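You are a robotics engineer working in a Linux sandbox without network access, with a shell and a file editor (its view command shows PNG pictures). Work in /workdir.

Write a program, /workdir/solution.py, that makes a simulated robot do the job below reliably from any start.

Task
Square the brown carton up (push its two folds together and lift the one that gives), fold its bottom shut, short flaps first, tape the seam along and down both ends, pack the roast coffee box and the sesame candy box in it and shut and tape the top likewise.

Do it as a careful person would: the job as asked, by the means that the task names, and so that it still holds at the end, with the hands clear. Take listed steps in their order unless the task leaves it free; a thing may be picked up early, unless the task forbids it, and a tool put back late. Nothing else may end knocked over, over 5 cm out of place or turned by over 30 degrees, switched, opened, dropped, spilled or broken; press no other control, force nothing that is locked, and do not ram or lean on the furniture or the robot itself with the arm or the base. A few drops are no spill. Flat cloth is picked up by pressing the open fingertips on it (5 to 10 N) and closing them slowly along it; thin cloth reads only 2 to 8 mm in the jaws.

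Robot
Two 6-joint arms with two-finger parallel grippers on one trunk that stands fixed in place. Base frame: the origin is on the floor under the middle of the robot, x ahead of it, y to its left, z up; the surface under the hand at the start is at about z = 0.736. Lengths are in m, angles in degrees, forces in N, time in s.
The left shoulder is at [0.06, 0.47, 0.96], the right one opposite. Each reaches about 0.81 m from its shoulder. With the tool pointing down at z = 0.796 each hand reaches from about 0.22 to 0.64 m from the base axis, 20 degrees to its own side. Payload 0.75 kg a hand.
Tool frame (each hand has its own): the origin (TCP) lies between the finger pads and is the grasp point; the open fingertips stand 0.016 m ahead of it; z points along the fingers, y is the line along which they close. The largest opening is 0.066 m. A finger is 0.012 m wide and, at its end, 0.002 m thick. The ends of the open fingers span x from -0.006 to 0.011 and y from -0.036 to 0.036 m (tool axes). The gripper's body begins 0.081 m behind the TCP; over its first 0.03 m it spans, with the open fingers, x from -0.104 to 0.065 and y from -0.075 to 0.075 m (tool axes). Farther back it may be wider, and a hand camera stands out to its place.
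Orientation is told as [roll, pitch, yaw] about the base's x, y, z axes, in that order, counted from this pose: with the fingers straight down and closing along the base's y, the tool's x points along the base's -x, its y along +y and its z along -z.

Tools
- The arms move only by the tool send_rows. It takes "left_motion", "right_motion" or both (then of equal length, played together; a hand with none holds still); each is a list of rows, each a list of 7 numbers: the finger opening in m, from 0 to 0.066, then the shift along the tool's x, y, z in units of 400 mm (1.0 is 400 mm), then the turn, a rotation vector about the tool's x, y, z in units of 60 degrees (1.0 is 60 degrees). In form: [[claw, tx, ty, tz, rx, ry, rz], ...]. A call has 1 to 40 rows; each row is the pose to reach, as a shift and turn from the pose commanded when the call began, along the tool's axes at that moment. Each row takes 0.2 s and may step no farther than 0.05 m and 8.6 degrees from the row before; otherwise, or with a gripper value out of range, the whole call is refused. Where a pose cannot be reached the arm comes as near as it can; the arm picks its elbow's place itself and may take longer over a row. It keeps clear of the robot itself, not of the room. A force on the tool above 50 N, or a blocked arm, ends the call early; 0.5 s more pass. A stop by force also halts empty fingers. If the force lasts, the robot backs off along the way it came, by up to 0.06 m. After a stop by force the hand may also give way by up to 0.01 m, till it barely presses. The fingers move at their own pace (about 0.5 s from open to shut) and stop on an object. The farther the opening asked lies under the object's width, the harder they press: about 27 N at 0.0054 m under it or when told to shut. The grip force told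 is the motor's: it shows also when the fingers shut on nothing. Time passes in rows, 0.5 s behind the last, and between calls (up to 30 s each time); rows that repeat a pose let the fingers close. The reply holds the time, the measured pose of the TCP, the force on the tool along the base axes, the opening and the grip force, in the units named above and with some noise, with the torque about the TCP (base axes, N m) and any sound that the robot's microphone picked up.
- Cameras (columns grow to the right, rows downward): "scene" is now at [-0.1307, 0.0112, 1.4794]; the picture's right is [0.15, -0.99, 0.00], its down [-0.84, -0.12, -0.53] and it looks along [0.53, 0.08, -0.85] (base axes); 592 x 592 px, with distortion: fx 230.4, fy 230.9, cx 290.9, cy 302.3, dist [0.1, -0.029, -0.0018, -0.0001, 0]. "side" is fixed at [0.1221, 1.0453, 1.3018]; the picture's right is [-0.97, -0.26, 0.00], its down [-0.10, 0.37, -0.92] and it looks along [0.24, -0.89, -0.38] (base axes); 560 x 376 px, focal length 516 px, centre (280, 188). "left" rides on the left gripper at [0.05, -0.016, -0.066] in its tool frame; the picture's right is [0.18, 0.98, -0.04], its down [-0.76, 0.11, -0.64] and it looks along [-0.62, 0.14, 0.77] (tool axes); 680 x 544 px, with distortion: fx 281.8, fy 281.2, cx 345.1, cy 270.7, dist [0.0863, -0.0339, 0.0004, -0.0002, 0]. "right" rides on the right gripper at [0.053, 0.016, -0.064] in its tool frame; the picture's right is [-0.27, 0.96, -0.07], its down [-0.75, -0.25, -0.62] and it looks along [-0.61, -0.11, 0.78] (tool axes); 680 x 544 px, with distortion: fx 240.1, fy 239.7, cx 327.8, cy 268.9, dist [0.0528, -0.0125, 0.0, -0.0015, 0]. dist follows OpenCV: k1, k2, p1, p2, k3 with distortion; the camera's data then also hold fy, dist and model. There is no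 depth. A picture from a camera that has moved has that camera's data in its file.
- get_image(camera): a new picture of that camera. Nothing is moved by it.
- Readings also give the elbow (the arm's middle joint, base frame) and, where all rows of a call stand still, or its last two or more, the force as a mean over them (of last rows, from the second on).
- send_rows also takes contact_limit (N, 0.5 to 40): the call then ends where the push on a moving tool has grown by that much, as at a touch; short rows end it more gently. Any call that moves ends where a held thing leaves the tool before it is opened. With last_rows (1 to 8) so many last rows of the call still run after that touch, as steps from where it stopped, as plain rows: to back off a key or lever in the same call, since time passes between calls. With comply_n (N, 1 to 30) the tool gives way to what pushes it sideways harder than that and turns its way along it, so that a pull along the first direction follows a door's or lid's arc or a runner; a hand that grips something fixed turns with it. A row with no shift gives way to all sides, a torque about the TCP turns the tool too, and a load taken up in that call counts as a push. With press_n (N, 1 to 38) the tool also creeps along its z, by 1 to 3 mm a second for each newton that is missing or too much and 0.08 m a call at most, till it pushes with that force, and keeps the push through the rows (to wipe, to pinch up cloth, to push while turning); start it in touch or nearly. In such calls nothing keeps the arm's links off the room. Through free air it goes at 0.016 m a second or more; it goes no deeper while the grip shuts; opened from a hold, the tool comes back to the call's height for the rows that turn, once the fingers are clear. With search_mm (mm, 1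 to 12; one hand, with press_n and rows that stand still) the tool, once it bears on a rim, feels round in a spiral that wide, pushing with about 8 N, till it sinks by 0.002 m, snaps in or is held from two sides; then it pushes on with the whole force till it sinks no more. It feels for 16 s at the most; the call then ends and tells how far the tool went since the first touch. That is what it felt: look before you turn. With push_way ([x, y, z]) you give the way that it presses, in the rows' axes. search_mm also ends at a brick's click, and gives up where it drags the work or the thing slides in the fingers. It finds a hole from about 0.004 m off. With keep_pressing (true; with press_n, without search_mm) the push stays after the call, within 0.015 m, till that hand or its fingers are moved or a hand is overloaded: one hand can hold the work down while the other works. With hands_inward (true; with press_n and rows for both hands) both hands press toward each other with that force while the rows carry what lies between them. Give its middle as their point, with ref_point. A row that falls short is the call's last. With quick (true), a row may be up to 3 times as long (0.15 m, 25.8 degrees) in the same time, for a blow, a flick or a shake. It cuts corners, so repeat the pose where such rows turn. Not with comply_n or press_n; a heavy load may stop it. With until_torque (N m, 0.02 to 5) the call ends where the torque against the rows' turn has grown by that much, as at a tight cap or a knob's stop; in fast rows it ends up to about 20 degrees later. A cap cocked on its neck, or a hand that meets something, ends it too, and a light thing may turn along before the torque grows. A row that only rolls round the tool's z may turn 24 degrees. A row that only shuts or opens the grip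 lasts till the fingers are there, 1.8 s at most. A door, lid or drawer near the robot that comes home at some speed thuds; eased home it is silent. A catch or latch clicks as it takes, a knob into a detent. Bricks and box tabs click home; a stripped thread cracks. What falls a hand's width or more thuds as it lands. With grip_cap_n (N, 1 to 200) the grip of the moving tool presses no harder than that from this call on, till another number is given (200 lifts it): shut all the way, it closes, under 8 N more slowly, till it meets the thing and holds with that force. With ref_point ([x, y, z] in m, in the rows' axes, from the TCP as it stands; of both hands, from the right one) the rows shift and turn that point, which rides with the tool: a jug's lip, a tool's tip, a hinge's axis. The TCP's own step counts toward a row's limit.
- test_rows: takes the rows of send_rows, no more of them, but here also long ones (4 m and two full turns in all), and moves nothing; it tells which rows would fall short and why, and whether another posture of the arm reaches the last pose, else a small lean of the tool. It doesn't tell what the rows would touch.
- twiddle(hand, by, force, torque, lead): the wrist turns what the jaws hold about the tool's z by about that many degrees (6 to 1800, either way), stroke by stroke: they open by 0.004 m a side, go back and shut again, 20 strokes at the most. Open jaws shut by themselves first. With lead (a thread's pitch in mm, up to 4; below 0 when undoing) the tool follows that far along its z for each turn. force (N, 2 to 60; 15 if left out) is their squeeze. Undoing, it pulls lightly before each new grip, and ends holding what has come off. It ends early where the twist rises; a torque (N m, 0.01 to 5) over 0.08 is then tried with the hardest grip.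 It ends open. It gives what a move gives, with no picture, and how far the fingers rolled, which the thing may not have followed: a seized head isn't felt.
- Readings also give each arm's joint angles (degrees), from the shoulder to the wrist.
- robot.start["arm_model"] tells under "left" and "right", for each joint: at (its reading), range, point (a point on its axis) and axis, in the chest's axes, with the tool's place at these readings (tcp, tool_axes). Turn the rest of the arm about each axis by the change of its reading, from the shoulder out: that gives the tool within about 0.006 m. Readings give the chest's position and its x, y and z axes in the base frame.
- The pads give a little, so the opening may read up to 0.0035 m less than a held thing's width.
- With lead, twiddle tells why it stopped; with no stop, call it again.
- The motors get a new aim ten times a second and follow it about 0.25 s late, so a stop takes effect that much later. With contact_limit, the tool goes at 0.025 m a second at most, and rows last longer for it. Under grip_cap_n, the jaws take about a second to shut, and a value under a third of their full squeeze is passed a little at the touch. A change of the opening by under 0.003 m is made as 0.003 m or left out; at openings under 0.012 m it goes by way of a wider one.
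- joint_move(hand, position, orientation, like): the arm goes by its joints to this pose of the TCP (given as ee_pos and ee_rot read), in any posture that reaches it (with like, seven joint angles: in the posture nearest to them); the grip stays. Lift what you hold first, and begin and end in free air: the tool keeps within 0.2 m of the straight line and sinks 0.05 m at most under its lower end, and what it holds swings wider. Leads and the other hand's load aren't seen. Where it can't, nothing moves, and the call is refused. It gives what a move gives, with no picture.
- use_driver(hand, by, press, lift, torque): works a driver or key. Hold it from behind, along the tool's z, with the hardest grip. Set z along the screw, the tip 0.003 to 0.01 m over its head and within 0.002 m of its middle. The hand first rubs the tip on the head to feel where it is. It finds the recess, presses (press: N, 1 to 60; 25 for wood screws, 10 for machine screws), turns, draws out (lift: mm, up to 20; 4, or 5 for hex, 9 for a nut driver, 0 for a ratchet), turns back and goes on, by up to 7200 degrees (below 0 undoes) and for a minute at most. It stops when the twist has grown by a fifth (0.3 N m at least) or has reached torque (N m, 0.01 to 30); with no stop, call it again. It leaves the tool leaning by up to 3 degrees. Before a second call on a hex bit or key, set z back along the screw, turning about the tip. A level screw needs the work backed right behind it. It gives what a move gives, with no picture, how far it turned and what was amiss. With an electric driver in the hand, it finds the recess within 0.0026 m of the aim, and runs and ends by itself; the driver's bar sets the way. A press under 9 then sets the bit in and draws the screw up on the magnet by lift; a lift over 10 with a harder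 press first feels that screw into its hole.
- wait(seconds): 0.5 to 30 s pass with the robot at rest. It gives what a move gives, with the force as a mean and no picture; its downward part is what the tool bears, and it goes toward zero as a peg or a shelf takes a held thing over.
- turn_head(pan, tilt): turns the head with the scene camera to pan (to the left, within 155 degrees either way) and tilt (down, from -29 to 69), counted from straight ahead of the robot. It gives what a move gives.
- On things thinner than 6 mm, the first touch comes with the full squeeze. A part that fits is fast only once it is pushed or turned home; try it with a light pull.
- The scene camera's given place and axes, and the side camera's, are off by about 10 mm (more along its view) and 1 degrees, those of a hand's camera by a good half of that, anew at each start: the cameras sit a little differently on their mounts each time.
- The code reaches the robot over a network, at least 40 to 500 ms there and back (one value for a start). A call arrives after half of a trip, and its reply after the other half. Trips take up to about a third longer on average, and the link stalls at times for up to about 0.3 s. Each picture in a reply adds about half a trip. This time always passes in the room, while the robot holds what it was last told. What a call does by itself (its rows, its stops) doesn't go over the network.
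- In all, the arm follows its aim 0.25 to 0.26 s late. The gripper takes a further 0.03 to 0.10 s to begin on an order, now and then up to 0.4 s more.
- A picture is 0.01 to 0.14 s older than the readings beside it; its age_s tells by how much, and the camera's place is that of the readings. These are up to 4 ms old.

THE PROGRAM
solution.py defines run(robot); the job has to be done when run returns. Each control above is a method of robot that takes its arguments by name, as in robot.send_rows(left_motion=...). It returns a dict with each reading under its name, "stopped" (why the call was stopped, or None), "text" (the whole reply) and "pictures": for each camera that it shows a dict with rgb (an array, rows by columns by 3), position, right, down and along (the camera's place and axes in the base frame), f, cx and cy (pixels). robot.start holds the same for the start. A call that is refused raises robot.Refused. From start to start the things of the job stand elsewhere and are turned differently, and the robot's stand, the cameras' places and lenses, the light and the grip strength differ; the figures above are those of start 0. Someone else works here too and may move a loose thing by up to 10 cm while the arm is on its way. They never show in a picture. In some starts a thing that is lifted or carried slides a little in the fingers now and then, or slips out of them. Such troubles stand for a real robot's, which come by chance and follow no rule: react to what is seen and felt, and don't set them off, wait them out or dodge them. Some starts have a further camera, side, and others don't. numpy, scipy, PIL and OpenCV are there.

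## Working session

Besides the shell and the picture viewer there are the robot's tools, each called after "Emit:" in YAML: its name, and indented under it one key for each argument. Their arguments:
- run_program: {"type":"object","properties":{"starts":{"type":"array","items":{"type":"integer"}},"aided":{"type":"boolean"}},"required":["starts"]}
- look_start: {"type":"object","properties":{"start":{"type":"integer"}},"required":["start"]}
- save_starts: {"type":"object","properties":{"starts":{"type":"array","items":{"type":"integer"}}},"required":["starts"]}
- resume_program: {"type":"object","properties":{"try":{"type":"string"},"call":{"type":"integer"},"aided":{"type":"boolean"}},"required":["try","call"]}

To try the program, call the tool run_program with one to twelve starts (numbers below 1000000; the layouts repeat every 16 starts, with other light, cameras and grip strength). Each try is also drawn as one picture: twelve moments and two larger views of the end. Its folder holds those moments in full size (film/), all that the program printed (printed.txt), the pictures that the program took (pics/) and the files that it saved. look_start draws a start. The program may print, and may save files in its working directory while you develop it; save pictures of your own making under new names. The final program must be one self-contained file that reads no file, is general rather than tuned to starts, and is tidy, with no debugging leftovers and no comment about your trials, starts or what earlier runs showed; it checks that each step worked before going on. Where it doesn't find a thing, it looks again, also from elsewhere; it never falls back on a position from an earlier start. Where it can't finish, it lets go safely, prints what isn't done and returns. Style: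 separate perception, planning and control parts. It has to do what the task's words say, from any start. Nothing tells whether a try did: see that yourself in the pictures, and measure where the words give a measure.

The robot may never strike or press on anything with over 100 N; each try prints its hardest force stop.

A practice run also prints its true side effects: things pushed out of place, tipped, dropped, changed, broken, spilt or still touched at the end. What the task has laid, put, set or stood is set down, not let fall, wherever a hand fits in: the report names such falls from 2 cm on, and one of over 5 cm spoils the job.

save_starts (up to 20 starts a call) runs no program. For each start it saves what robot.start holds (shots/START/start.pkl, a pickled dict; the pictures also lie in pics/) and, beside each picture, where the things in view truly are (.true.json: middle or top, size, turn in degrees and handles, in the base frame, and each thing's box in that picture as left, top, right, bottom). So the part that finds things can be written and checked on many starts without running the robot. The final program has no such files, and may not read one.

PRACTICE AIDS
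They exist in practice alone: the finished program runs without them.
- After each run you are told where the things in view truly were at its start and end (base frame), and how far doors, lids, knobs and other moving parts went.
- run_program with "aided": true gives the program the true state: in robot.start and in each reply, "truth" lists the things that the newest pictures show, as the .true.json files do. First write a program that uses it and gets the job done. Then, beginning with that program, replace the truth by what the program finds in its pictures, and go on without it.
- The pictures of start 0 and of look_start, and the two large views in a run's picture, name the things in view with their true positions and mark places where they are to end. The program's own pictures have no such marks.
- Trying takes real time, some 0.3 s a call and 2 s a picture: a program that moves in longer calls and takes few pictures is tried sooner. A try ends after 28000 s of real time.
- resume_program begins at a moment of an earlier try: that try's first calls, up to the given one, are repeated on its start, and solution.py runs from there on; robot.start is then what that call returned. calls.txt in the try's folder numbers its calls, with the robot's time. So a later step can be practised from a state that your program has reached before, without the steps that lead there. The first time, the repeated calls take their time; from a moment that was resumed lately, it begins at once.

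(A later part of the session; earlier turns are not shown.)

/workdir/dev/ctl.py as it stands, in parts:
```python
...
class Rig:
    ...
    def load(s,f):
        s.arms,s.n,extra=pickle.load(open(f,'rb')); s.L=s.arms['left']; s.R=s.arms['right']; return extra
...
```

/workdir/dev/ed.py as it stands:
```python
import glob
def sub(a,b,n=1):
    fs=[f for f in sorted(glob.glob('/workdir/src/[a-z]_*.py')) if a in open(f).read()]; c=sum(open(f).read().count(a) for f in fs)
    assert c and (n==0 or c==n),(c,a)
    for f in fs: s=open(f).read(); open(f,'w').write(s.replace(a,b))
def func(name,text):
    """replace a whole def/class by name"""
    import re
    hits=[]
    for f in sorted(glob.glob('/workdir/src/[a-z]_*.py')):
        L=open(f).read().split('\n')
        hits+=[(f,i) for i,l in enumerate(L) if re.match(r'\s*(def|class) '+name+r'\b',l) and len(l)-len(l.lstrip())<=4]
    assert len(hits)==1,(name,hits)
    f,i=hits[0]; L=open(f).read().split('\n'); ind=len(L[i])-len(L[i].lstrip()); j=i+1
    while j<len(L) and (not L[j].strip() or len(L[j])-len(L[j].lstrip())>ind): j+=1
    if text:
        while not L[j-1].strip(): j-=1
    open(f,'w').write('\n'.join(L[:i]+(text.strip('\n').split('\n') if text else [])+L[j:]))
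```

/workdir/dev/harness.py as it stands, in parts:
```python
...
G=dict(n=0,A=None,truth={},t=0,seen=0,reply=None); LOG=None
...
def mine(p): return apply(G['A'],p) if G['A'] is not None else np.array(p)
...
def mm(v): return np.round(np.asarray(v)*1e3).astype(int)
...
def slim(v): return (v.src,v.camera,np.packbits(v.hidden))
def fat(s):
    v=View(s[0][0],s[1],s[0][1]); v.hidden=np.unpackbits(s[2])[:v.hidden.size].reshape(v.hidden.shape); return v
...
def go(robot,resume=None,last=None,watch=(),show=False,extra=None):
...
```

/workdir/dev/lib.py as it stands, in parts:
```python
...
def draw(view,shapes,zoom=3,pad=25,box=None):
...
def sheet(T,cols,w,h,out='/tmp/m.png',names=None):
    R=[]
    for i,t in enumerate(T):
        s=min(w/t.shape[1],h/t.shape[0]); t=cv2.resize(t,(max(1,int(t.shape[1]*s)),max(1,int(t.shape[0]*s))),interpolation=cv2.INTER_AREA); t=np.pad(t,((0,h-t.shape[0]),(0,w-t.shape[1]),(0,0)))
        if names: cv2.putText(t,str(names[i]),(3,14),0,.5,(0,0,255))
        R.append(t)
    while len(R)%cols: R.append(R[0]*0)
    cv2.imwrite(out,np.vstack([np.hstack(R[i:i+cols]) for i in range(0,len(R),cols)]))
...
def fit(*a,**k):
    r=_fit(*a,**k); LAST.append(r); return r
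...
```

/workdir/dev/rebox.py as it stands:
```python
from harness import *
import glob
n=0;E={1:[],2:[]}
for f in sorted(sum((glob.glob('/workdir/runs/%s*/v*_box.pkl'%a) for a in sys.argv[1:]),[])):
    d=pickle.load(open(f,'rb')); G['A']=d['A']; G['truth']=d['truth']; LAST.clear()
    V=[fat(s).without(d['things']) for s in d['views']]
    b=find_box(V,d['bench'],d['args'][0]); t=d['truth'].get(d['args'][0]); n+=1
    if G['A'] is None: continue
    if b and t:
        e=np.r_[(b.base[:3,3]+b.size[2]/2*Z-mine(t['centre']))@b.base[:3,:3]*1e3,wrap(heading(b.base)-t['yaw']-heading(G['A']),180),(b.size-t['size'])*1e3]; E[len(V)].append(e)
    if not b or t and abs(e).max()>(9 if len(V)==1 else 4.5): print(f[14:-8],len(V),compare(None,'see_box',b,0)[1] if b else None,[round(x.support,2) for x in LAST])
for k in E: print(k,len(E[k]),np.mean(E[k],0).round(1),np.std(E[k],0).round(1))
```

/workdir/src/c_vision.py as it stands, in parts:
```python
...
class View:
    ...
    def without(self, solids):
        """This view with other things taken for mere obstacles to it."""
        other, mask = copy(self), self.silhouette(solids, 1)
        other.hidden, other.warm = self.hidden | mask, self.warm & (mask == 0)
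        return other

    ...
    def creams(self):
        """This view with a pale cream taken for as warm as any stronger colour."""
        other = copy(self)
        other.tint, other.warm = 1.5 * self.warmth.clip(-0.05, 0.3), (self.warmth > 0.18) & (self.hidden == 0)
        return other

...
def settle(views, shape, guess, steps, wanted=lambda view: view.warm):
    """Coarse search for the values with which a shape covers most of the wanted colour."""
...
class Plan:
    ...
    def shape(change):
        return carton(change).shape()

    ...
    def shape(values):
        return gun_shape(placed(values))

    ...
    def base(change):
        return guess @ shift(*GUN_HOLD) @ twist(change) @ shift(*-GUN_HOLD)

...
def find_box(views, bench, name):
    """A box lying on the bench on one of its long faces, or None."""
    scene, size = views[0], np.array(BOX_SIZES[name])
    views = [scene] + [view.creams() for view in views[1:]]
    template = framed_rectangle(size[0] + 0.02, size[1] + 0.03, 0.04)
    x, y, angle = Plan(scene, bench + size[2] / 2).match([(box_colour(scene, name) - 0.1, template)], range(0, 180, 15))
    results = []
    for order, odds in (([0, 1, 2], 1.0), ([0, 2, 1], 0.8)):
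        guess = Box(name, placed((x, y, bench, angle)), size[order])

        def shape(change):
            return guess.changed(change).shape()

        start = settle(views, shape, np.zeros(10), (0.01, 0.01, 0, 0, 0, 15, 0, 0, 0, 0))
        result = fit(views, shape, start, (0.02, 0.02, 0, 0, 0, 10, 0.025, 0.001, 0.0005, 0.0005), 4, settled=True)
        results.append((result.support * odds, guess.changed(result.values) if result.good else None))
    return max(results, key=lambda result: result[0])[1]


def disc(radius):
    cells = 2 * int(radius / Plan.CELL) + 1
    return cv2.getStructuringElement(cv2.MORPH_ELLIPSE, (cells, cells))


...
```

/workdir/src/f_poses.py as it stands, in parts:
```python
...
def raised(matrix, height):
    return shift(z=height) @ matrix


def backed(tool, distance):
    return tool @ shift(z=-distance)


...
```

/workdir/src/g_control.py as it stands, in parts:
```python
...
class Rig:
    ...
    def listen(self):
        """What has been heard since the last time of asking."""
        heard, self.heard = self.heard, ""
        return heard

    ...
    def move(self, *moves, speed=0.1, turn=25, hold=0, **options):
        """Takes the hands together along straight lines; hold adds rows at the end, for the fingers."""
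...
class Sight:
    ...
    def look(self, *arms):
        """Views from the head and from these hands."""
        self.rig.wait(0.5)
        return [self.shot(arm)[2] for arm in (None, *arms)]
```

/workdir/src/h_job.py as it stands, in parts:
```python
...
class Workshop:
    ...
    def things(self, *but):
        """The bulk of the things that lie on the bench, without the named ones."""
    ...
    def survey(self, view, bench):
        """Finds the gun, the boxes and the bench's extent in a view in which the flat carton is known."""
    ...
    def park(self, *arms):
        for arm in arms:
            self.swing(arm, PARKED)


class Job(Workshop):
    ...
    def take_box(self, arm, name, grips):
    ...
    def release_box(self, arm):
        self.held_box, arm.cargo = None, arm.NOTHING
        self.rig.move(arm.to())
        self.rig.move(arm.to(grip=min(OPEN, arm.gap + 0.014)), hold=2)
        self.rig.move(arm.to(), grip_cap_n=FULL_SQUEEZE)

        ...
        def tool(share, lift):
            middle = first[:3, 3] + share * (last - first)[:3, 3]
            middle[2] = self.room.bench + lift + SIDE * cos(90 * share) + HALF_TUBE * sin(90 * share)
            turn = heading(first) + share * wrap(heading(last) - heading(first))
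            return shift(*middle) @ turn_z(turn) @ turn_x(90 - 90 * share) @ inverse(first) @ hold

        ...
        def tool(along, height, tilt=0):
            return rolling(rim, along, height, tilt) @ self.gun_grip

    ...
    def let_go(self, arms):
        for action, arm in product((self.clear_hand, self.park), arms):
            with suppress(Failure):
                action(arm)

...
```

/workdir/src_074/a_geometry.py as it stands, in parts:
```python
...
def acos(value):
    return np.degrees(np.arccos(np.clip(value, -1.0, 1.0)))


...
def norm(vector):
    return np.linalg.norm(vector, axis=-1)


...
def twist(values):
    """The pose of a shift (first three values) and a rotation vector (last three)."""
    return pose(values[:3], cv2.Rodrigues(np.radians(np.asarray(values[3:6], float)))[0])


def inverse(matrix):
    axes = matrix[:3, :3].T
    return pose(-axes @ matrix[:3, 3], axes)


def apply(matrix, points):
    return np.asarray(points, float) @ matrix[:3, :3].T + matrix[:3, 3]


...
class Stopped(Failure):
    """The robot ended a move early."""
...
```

View /tmp/m.png

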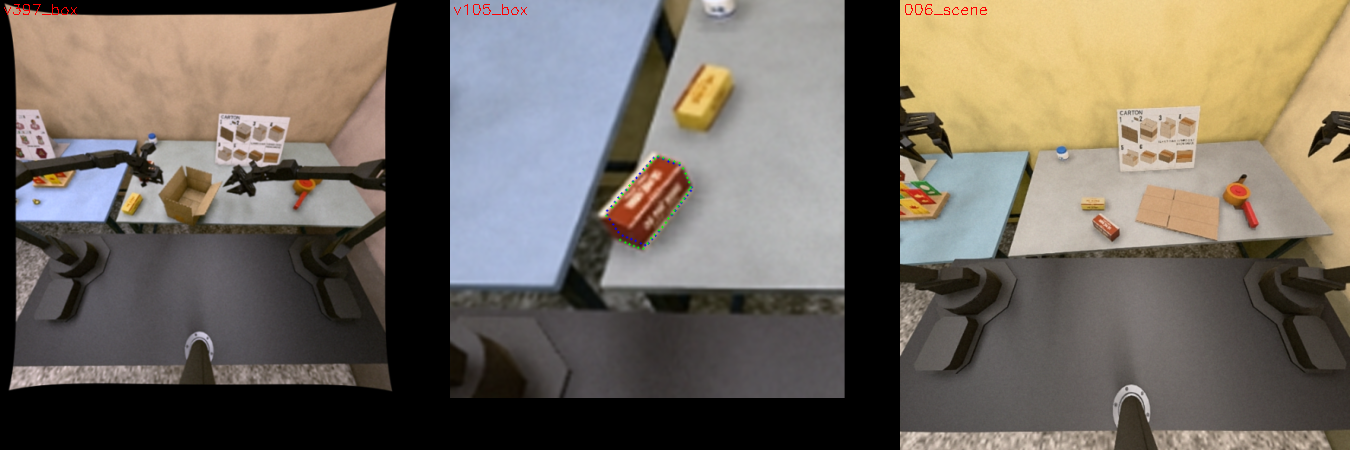

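```bash
cd /workdir/dev && python3 - <<'EOF'
from harness import *
T=[]
for f in('076_start2/v412','077_start0/v100','077_start11/v069','076_start12/v086'):
    d=pickle.load(open(f'/workdir/runs/{f}_box.pkl','rb')); V=[fat(s).without(d['things']) for s in d['views']]
    b=find_box(V,d['bench'],d['args'][0]); v=V[1].creams()
    T+=[draw(V[0],[b.shape()],6,15),draw(v,[b.shape()],1,900),cv2.cvtColor((v.tint*400+40).clip(0,255).astype(np.uint8),cv2.COLOR_GRAY2BGR)]
    T[-1][v.hidden>0,0]=255
sheet(T,3,400,300)
EOF
```

```text
(no output)
```

View /tmp/m.png

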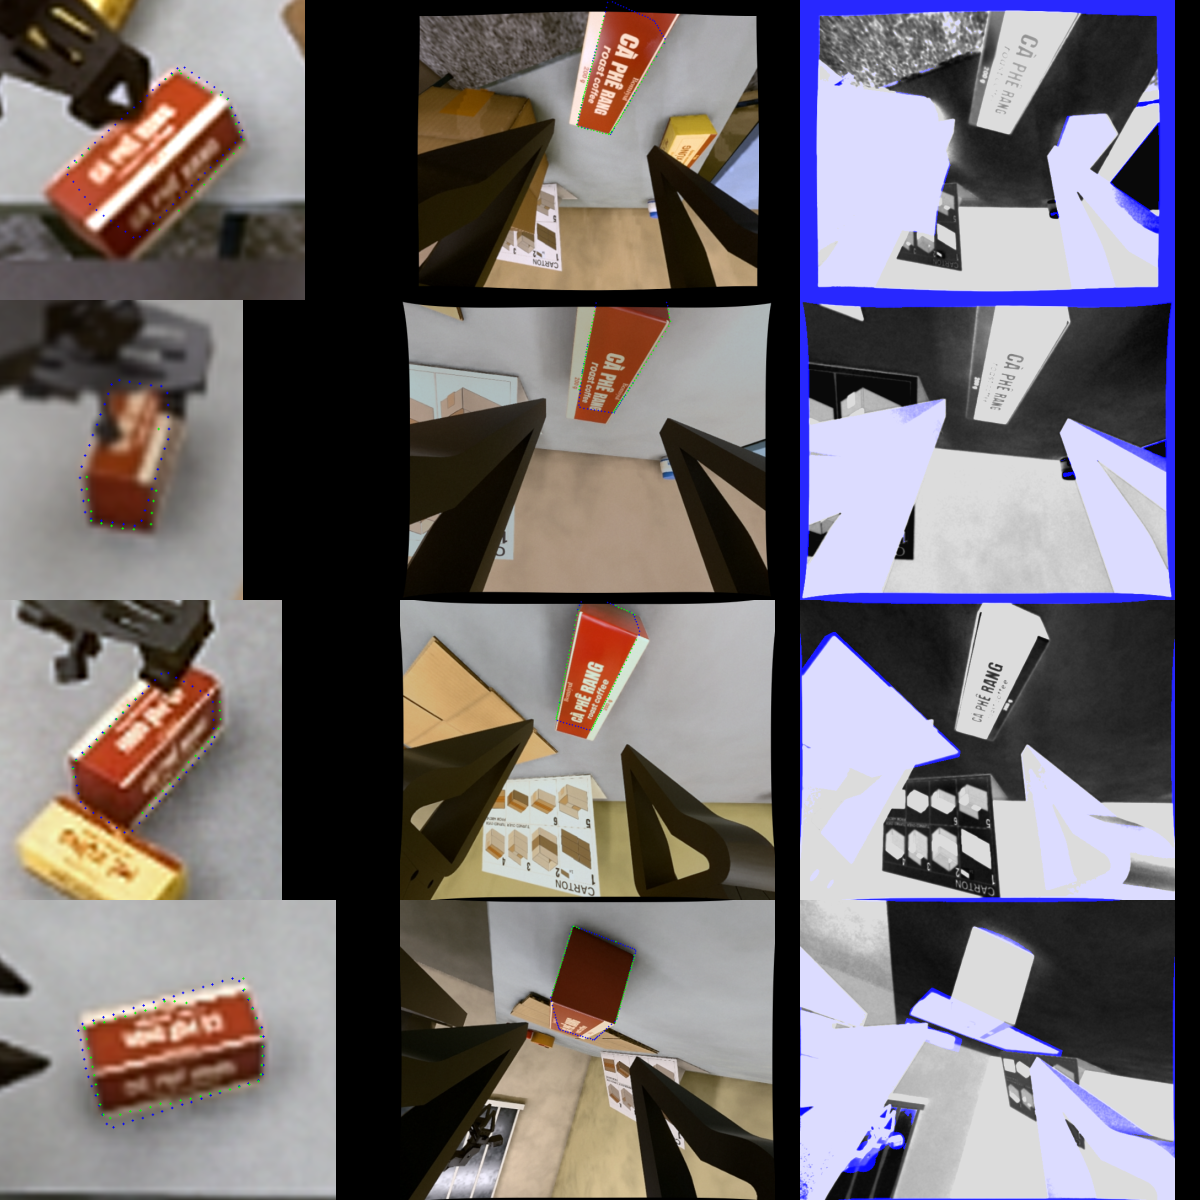

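```bash
cd /workdir/dev && python3 - <<'EOF'
from ed import *
func('creams','''
    def creams(self, close):
        """This view with cream, which may be so bright that it looks white, taken for warm; from close by, fully so."""
        other, glare = copy(self), 1.5 * (cv2.GaussianBlur(self.rgb[..., 1], (0, 0), 0.8) - 1.17).clip(min=0)
        other.tint = 2 * (self.warmth + glare).clip(-0.05, 0.22) if close else self.tint + glare
        other.warm = (self.warmth + glare > 0.16) & (other.tint > 0.19) & (self.hidden == 0)
        return other
''')
sub("views = [scene] + [view.creams() for view in views[1:]]","views = [view.creams(close=view is not scene) for view in views]")
EOF
python3 rebox.py 075 076 077
```

```text
075_start4/v088 2 roast  [0.577 0.07  0.739] 52 err [4 3 0] 0.1 size [3 1 1] [0.73, 0.56]
076_start12/v086 2 roast  [0.372 0.074 0.738] 113 err [ 5  0 -1] 6.0 size [-1  0 -1] [0.83, 0.75]
076_start12/v105 1 roast  [0.389 0.374 0.738] 158 err [11 -1 -2] -1.1 size [-4 -3 -3] [0.73, 0.82]
076_start3/v105 2 roast  [0.397 0.177 0.73 ] 160 err [ 6 -2 -3] 1.5 size [5 2 2] [0.94, 0.89]
076_start7/v397 1 None [0.56, 0.5]
076_start8/v391 1 roast  [0.534 0.399 0.728] -23 err [ 9 -6  2] -15.6 size [8 4 4] [0.61, 0.38]
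076_start9/v104 2 sesame [0.424 0.477 0.736] 1 err [ 5 -2  0] -0.4 size [2 3 1] [0.94, 0.72]
077_start0/v100 2 roast  [0.6   0.07  0.735] 169 err [ 5  1 -5] -0.2 size [ -3   6 -10] [0.54, 0.87]
077_start11/v065 1 roast  [0.447 0.068 0.73 ] 146 err [ 6 -9 -4] 2.5 size [-13  -7  -7] [0.93, 0.66]
077_start4/v088 2 roast  [0.579 0.071 0.738] 52 err [5 4 0] -0.0 size [4 1 1] [0.72, 0.58]
077_start9/v069 2 roast  [0.583 0.06  0.736] 121 err [ 3 -4  0] -0.5 size [1 2 1] [0.91, 0.76]
1 50 [-0.3 -1.4 -1.4 -0.2 -3.1 -2.1 -2. ] [3.9 2.5 0.9 2.4 2.8 1.4 1.5]
2 53 [-0.4 -0.2 -0.1  0.1  1.4  1.5  0.7] [2.6 1.4 0.9 0.9 1.2 1.  1.5]
```

```bash
cd /workdir && cat src/d_calibration.py | sed -n 3,51p; cat > solution.py <<'EOF'
import sys; sys.path.insert(0,'/workdir/dev')
from harness import *
def extra(J):
    R=J.rig; J.survey(J.sight.look()[0],J.flat[2,3]); a=J.left
    for name in BOX_SIZES:
        try:
            J.take_box(a,name,SHIFTING_GRIPS)
        except Failure as e: print(name,e); J.let_go([a]); continue
        V=J.sight.look(a); pickle.dump(dict(views=[slim(v) for v in V],held=J.held_box,tool=a.pose,truth=G['truth'],A=G['A'],things=J.things()),open(f'held_{name[:3]}.pkl','wb'))
        R.move(a.to(raised(a.aim,-0.038)),speed=0.04); R.listen(); out=[]
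        for cap in (11,13,15,17,19,21,23,25,28,200):
            R.move(a.to(grip=0),hold=5,grip_cap_n=cap); out.append(f"{cap}:{G['reply']['left_gripper_force']:.0f}/{a.gap*1e3:.1f}{R.listen().strip()}")
        print(name,*out)
        box=J.held_box[0]; J.release_box(a); J.boxes[name]=box; R.move(a.to(backed(a.aim,0.08),grip=OPEN)); J.park(a)
def run(robot): go(robot,last='cal',extra=extra)
EOF
cd dev; python3 - <<'EOF'
from ed import *
func('reach_down','''
    def reach_down(self, arm, tool):
        """Takes open fingers round a thing, feeling whether they come down on it."""
        for short in (0.012, 0):
            self.move(arm.to(backed(tool, short)), speed=0.05, contact_limit=35)
            if norm(arm.lag) > 0.009:
                raise Stopped("the fingers came down on something")
''')
EOF
```

```text
class Calibration:
    """Errors of the joint readings and the camera mounts, found from views of the flat carton."""

    ARM = np.r_[1.2, 0.5, 0.5, 2.5, 2.5, 2.5, [0.005] * 3, [0.6] * 3]
    SPREAD = np.r_[0.03, 0.03, 0.02, 5, 0.5, 0.5, 0.01, 0.01, 0.016, [1.2] * 3, ARM, ARM]

    def __init__(self, told, scene, base):
        self.told, self.told_scene, self.guess = told, scene, np.r_[base[:3, 3], heading(base)]
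        self.adopt(np.zeros(len(self.SPREAD)))

    def adopt(self, state):
        self.state, values = state, state * self.SPREAD
        self.base = self.guess + values[:4]
        trunk = shift(z=BENCH_HEIGHT) @ turn_x(values[4]) @ turn_y(values[5]) @ shift(z=-BENCH_HEIGHT)
        self.scene = self.told_scene @ twist(values[6:12])
        self.arms = {hand: self.told[hand].corrected(trunk, part[:6], part[6:])
                     for hand, part in zip(HANDS, values[12:].reshape(2, 12))}

    def camera(self, name, q):
        return self.scene if name == "scene" else self.arms[name].camera(q)

    def first_edges(self, view):
        """The carton's edges in a view whose place is known only roughly."""
        lever = norm(view.camera[:3, 3] - self.base[:3])
        pivot = view.camera @ shift(z=lever)

        def shape(error):
            return flat_shape(pivot @ twist(error) @ inverse(pivot) @ placed(self.base))

        error = settle([view], shape, np.zeros(6), (0.02, 0.02, 0.008, 0, 0, 3), card_pixels)
        result = fit([view], shape, error, (0.02, 0.02, 0.02, 4, 4, 4), reach=14)
        return view.edges(shape(result.values), 2.0) if result.good else None

    def solve(self, shots):
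        """Fits all errors to the shots (camera name, joint angles, view); tells how well each agrees."""
        def misfits(state):
            self.adopt(state)
            solids = flat_shape(placed(self.base))
            return [edge.misfit(view, solids, self.camera(name, q)) for (name, q, view), edge in zip(shots, edges) if edge]

        edges = [self.first_edges(view) for _, _, view in shots]
        for scale, reach in ((30.0, None), (3.0, 4.0), (1.0, 2.0), (0.7, 2.0)):
            self.adopt(least_squares(lambda state: np.r_[soften(np.concatenate(misfits(state)), scale) * scale / 2, state],
                                     self.state, max_nfev=8).x)
            if reach:
                for name, q, view in shots:
                    view.camera = self.camera(name, q)
                edges = [view.edges(flat_shape(placed(self.base)), reach) for _, _, view in shots]
        return np.array([(np.abs(misfit) < 1.3).sum() / max(edge.in_view, 1) for misfit, edge in zip(misfits(self.state), edges)])
```

Emit:
run_program:
  starts: [3,10,13]
  aided: true

```text
start 3: the program ran to its end; ended at 187 s after 100 calls; force stops 0; side effects: none; picture: runs/080_start3/film.png
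truly, at the start (base frame, m): brown carton middle [0.497, 0.006, 0.736], turned -99.0 degrees; roast coffee box middle [0.394, 0.18, 0.766], turned 160.0 degrees; brown carton inside top [0.453, 0.013, 0.813], turned -99.0 degrees; sesame candy box middle [0.571, 0.158, 0.755], turned 174.0 degrees; brown carton back bottom flap middle [0.386, -0.128, 0.745], turned to 0.0 degrees (shut 90.0, open 0.0); brown carton right bottom flap middle [0.384, -0.163, 0.739], turned to -0.0 degrees (shut 90.0, open 0.0); brown carton back wall middle [0.473, -0.142, 0.745], turned to 178.0 degrees (shut 90.0, open 0.0); brown carton front bottom flap middle [0.41, 0.02, 0.736], turned to 0.0 degrees (shut 90.0, open 0.0); brown carton left bottom flap middle [0.419, 0.054, 0.742], turned to 0.0 degrees (shut 90.0, open 0.0); brown carton back top flap middle [0.561, -0.156, 0.745], turned to 0.0 degrees (shut 90.0, open 0.0); brown carton left wall middle [0.503, 0.041, 0.742], turned to 2.0 degrees (shut 90.0, open 0.0); brown carton front top flap middle [0.585, -0.008, 0.736], turned to 0.0 degrees (shut 90.0, open 0.0); brown carton left top flap middle [0.587, 0.027, 0.742], turned to 0.0 degrees (shut 90.0, open 0.0)
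truly, at the end (base frame, m): brown carton middle [0.497, 0.006, 0.736], turned -99.0 degrees; roast coffee box middle [0.447, 0.238, 0.766], turned 160.0 degrees; brown carton inside top [0.453, 0.013, 0.813], turned -99.0 degrees; sesame candy box middle [0.568, 0.159, 0.755], turned 174.0 degrees; red tape gun middle [0.549, -0.414, 0.763], turned -26.0 degrees
truly, parts that move: brown carton back bottom flap turns from 90 (shut) to 0 (open) degrees: 0 at the start, 0 to 0 on the way, 0 at the end; brown carton right bottom flap turns from 90 (shut) to 0 (open) degrees: -0 at the start, -0 to -0 on the way, -0 at the end; brown carton back wall turns from 90 (shut) to 0 (open) degrees: 178 at the start, 178 to 178 on the way, 178 at the end; brown carton front bottom flap turns from 90 (shut) to 0 (open) degrees: 0 at the start, 0 to 0 on the way, 0 at the end; brown carton left bottom flap turns from 90 (shut) to 0 (open) degrees: 0 at the start, 0 to 0 on the way, 0 at the end; brown carton back top flap turns from 90 (shut) to 0 (open) degrees: 0 at the start, 0 to 0 on the way, 0 at the end; brown carton left wall turns from 90 (shut) to 0 (open) degrees: 2 at the start, 2 to 2 on the way, 2 at the end; brown carton front top flap turns from 90 (shut) to 0 (open) degrees: 0 at the start, 0 to 0 on the way, 0 at the end
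cal 59, sesame candy box 11:9/52.6 13:12/52.4 15:12/52.4 17:16/52.1 19:19/51.9 21:19/51.9 23:19/51.9 25:18/51.9 28:26/51.7 200:32/51.3
roast coffee box the fingers missed the roast coffee box

start 10: the program ran to its end; ended at 192 s after 117 calls; force stops 0; side effects: none; picture: runs/080_start10/film.png
truly, at the start (base frame, m): brown carton middle [0.313, 0.001, 0.746], turned -93.0 degrees; roast coffee box middle [0.466, 0.203, 0.773], turned -127.0 degrees; brown carton inside top [0.269, 0.003, 0.823], turned -93.0 degrees; sesame candy box middle [0.344, 0.19, 0.764], turned -109.0 degrees; brown carton front top flap middle [0.402, -0.004, 0.746], turned to 0.0 degrees (shut 90.0, open 0.0); brown carton left wall middle [0.315, 0.036, 0.753], turned to 2.0 degrees (shut 90.0, open 0.0); brown carton left top flap middle [0.4, 0.032, 0.753], turned to 0.0 degrees (shut 90.0, open 0.0); brown carton back wall middle [0.306, -0.149, 0.756], turned to 178.0 degrees (shut 90.0, open 0.0); brown carton back top flap middle [0.395, -0.153, 0.756], turned to 0.0 degrees (shut 90.0, open 0.0); brown carton front bottom flap middle [0.225, 0.005, 0.746], turned to 0.0 degrees (shut 90.0, open 0.0); brown carton left bottom flap middle [0.23, 0.04, 0.753], turned to 0.0 degrees (shut 90.0, open 0.0); brown carton back bottom flap middle [0.217, -0.145, 0.756], turned to 0.0 degrees (shut 90.0, open 0.0); carton leaflet middle [0.656, -0.028, 0.877], turned -97.0 degrees
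truly, at the end (base frame, m): roast coffee box middle [0.465, 0.204, 0.773], turned -127.0 degrees; brown carton inside top [0.269, 0.003, 0.823], turned -93.0 degrees; sesame candy box middle [0.342, 0.191, 0.764], turned -109.0 degrees; red tape gun middle [0.498, -0.454, 0.774], turned -27.0 degrees
truly, parts that move: brown carton front top flap turns from 90 (shut) to 0 (open) degrees: 0 at the start, 0 to 0 on the way, 0 at the end; brown carton left wall turns from 90 (shut) to 0 (open) degrees: 2 at the start, 2 to 2 on the way, 2 at the end; brown carton left top flap turns from 90 (shut) to 0 (open) degrees: 0 at the start, 0 to 0 on the way, 0 at the end; brown carton back wall turns from 90 (shut) to 0 (open) degrees: 178 at the start, 178 to 178 on the way, 178 at the end; brown carton back top flap turns from 90 (shut) to 0 (open) degrees: 0 at the start, 0 to 0 on the way, 0 at the end; brown carton front bottom flap turns from 90 (shut) to 0 (open) degrees: 0 at the start, 0 to 0 on the way, 0 at the end; brown carton left bottom flap turns from 90 (shut) to 0 (open) degrees: 0 at the start, 0 to 0 on the way, 0 at the end; brown carton back bottom flap turns from 90 (shut) to 0 (open) degrees: 0 at the start, 0 to 0 on the way, 0 at the end
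cal 59, sesame candy box 11:8/47.1 13:12/46.8 15:16/46.8 17:16/46.8 19:19/46.5 21:19/46.5 23:19/46.5 25:19/46.5 28:25/46.2 200:28/45.0
roast coffee box 11:9/48.9 13:13/48.9 15:13/48.9 17:16/48.6 19:20/48.3 21:19/48.3 23:19/48.3 25:19/48.3 28:26/48.0 200:28/46.5

start 13: the program ran to its end; ended at 186 s after 117 calls; force stops 0; side effects: none; picture: runs/080_start13/film.png
truly, at the start (base frame, m): brown carton middle [0.439, 0.001, 0.751], turned -82.0 degrees; roast coffee box middle [0.279, 0.153, 0.779], turned -69.0 degrees; brown carton inside top [0.394, -0.005, 0.828], turned -82.0 degrees; sesame candy box middle [0.445, 0.181, 0.769], turned 12.0 degrees; brown carton back bottom flap middle [0.371, -0.16, 0.76], turned to 0.0 degrees (shut 90.0, open 0.0); brown carton back wall middle [0.459, -0.148, 0.76], turned to 178.0 degrees (shut 90.0, open 0.0); brown carton right bottom flap middle [0.38, -0.194, 0.754], turned to -0.0 degrees (shut 90.0, open 0.0); brown carton front bottom flap middle [0.351, -0.011, 0.751], turned to 0.0 degrees (shut 90.0, open 0.0); brown carton back top flap middle [0.547, -0.135, 0.76], turned to 0.0 degrees (shut 90.0, open 0.0); brown carton left bottom flap middle [0.35, 0.024, 0.758], turned to 0.0 degrees (shut 90.0, open 0.0); brown carton left wall middle [0.434, 0.036, 0.758], turned to 2.0 degrees (shut 90.0, open 0.0); brown carton front top flap middle [0.527, 0.013, 0.751], turned to 0.0 degrees (shut 90.0, open 0.0); brown carton left top flap middle [0.518, 0.047, 0.758], turned to 0.0 degrees (shut 90.0, open 0.0); red tape gun middle [0.445, -0.438, 0.779], turned 41.0 degrees; carton leaflet middle [0.727, -0.175, 0.882], turned -90.0 degrees
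truly, at the end (base frame, m): brown carton middle [0.439, 0.001, 0.751], turned -82.0 degrees; roast coffee box middle [0.279, 0.156, 0.779], turned -69.0 degrees; brown carton inside top [0.394, -0.005, 0.828], turned -82.0 degrees; sesame candy box middle [0.443, 0.181, 0.769], turned 12.0 degrees; red tape gun middle [0.445, -0.438, 0.779], turned 41.0 degrees
truly, parts that move: brown carton back bottom flap turns from 90 (shut) to 0 (open) degrees: 0 at the start, 0 to 0 on the way, 0 at the end; brown carton back wall turns from 90 (shut) to 0 (open) degrees: 178 at the start, 178 to 178 on the way, 178 at the end; brown carton right bottom flap turns from 90 (shut) to 0 (open) degrees: -0 at the start, -0 to -0 on the way, -0 at the end; brown carton front bottom flap turns from 90 (shut) to 0 (open) degrees: 0 at the start, 0 to 0 on the way, 0 at the end; brown carton back top flap turns from 90 (shut) to 0 (open) degrees: 0 at the start, 0 to 0 on the way, 0 at the end; brown carton left bottom flap turns from 90 (shut) to 0 (open) degrees: 0 at the start, 0 to 0 on the way, 0 at the end; brown carton left wall turns from 90 (shut) to 0 (open) degrees: 2 at the start, 2 to 2 on the way, 2 at the end; brown carton front top flap turns from 90 (shut) to 0 (open) degrees: 0 at the start, 0 to 0 on the way, 0 at the end
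cal 59, sesame candy box 11:9/48.0 13:12/48.0 15:15/47.8 17:14/47.8 19:18/47.5 21:19/47.5 23:24/47.3 25:24/47.3 28:24/47.3 200:24/47.3
roast coffee box 11:12/49.8 13:12/49.8 15:14/49.8 17:14/49.8 19:18/49.5 21:18/49.5 23:23/49.3 25:24/49.3 28:23/49.3 200:24/49.3
```

```bash
cd /workdir/dev
python3 - <<'EOF'
from ed import *
sub('''def disc(radius):''','''def find_held_box(views, guess, tool):
    """The box in the hand, where it may have slid and swung between the fingers, or None."""
    def box(change):
        return replace(guess, base=tool @ twist(change) @ inverse(tool) @ guess.base)

    def shape(change):
        return box(change).shape()

    views = [view.creams(close=view is not views[0]) for view in views]
    start = settle(views, shape, np.zeros(6), (0.008, 0.001, 0.005, 0, 12, 0))
    result = fit(views, shape, start, (0.01, 0.003, 0.006, 1, 10, 1), 4, settled=True)
    return box(result.values) if result.good else None


def disc(radius):''')
EOF
python3 - <<'EOF'
from harness import *
import glob
T=[]
for f in sorted(glob.glob('/workdir/runs/080*/held*.pkl')):
    d=pickle.load(open(f,'rb')); V=[fat(s) for s in d['views']]; G['A']=d['A']; box,grip=d['held']; tool=d['tool']; t=d['truth'][box.name]
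    g=replace(box,base=tool@inverse(grip)); 
    def err(b): return mm(apply(b.base,b.size[2]/2*Z)-mine(t['centre'])), round(acos(b.base[2,2]),1), t.get('tilt')
    print(f[14:],'guess',err(g))
    for c in ((0,0,0,0,0,0),(.01,0,.005,0,15,0),(-.01,0,-.008,0,-20,0),(0,0,-.01,0,35,0)):
        LAST.clear(); b=find_held_box(V,replace(g,base=tool@twist(np.array(c,float))@inverse(tool)@g.base),tool); print('   ',b and err(b),round(LAST[0].support,2),end='')
        if not any(c): T+=[draw(V[0],[b.shape()],6,15),draw(V[1].creams(1),[b.shape()],1,900)]
    print()
sheet(T,4,320,260)
EOF
```

```text
080_start10/held_roa.pkl guess (array([-3,  3,  0]), np.float64(0.4), 1)
    (array([-4,  1,  0]), np.float64(2.9), 1) 0.86    (array([-4,  1,  0]), np.float64(2.9), 1) 0.86    None 0.15    None 0.11
080_start10/held_ses.pkl guess (array([-4,  0, -2]), np.float64(0.5), 1)
    None 0.33Traceback (most recent call last):
  File "<stdin>", line 11, in <module>
AttributeError: 'NoneType' object has no attribute 'shape'
```

View /tmp/m.png

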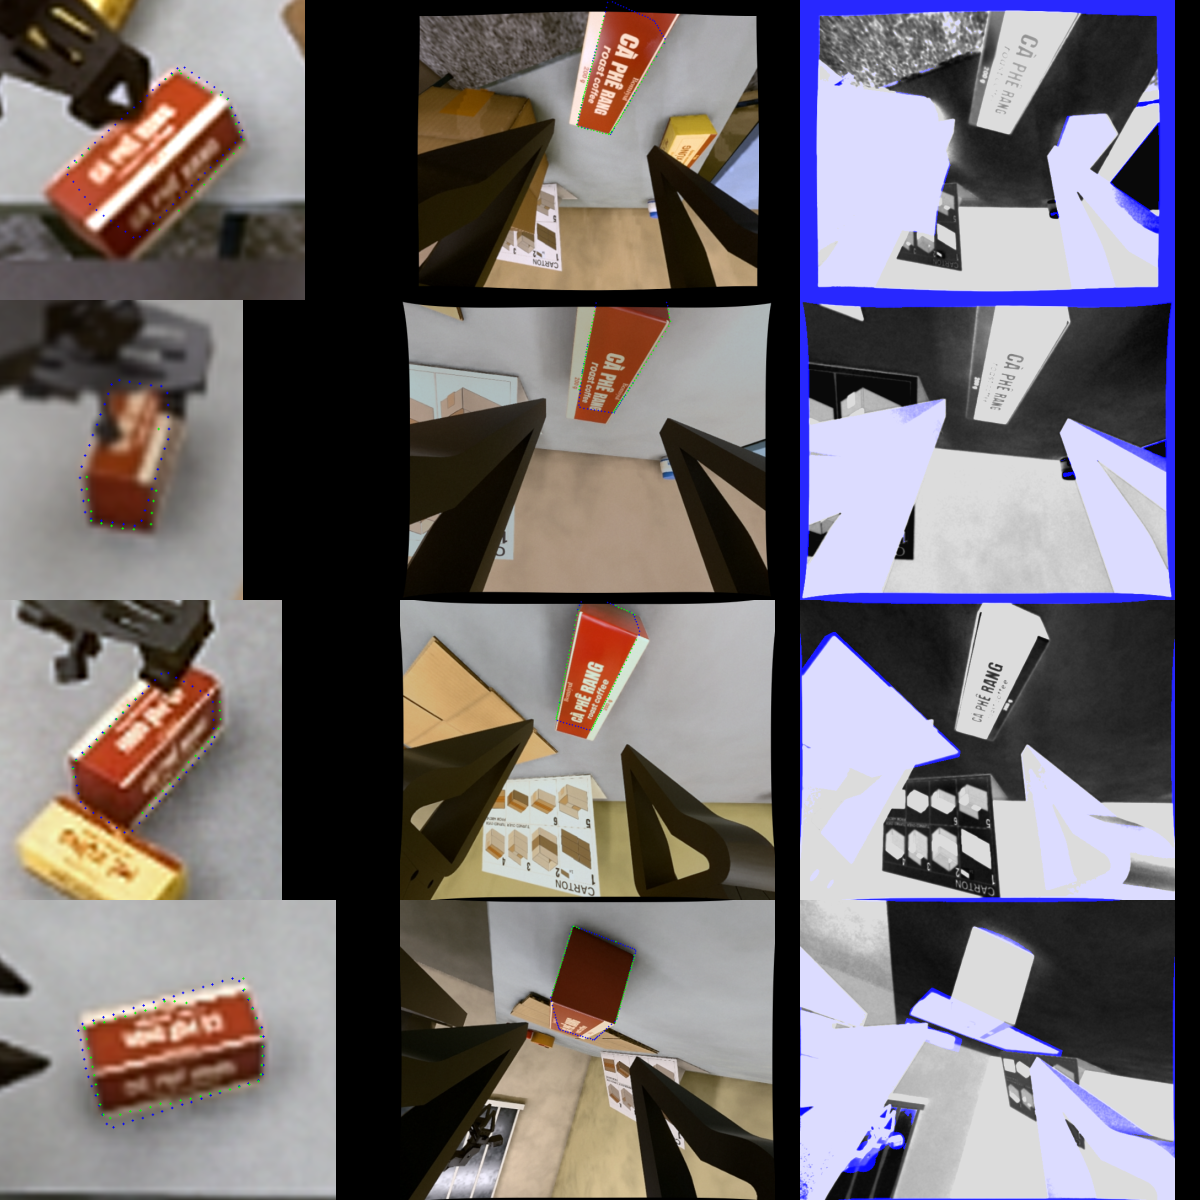

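```bash
cd /workdir/dev && python3 - <<'EOF'
from harness import *
import glob
T=[]
for f in sorted(glob.glob('/workdir/runs/080*/held*.pkl'))[:4]:
    d=pickle.load(open(f,'rb')); V=[fat(s) for s in d['views']]; box,grip=d['held']; b=replace(box,base=d['tool']@inverse(grip))
    T+=[draw(V[0],[b.shape()],6,15),draw(V[1].creams(1),[b.shape()],1,900)]
sheet(T,4,280,230)
EOF
```

```text
(no output)
```

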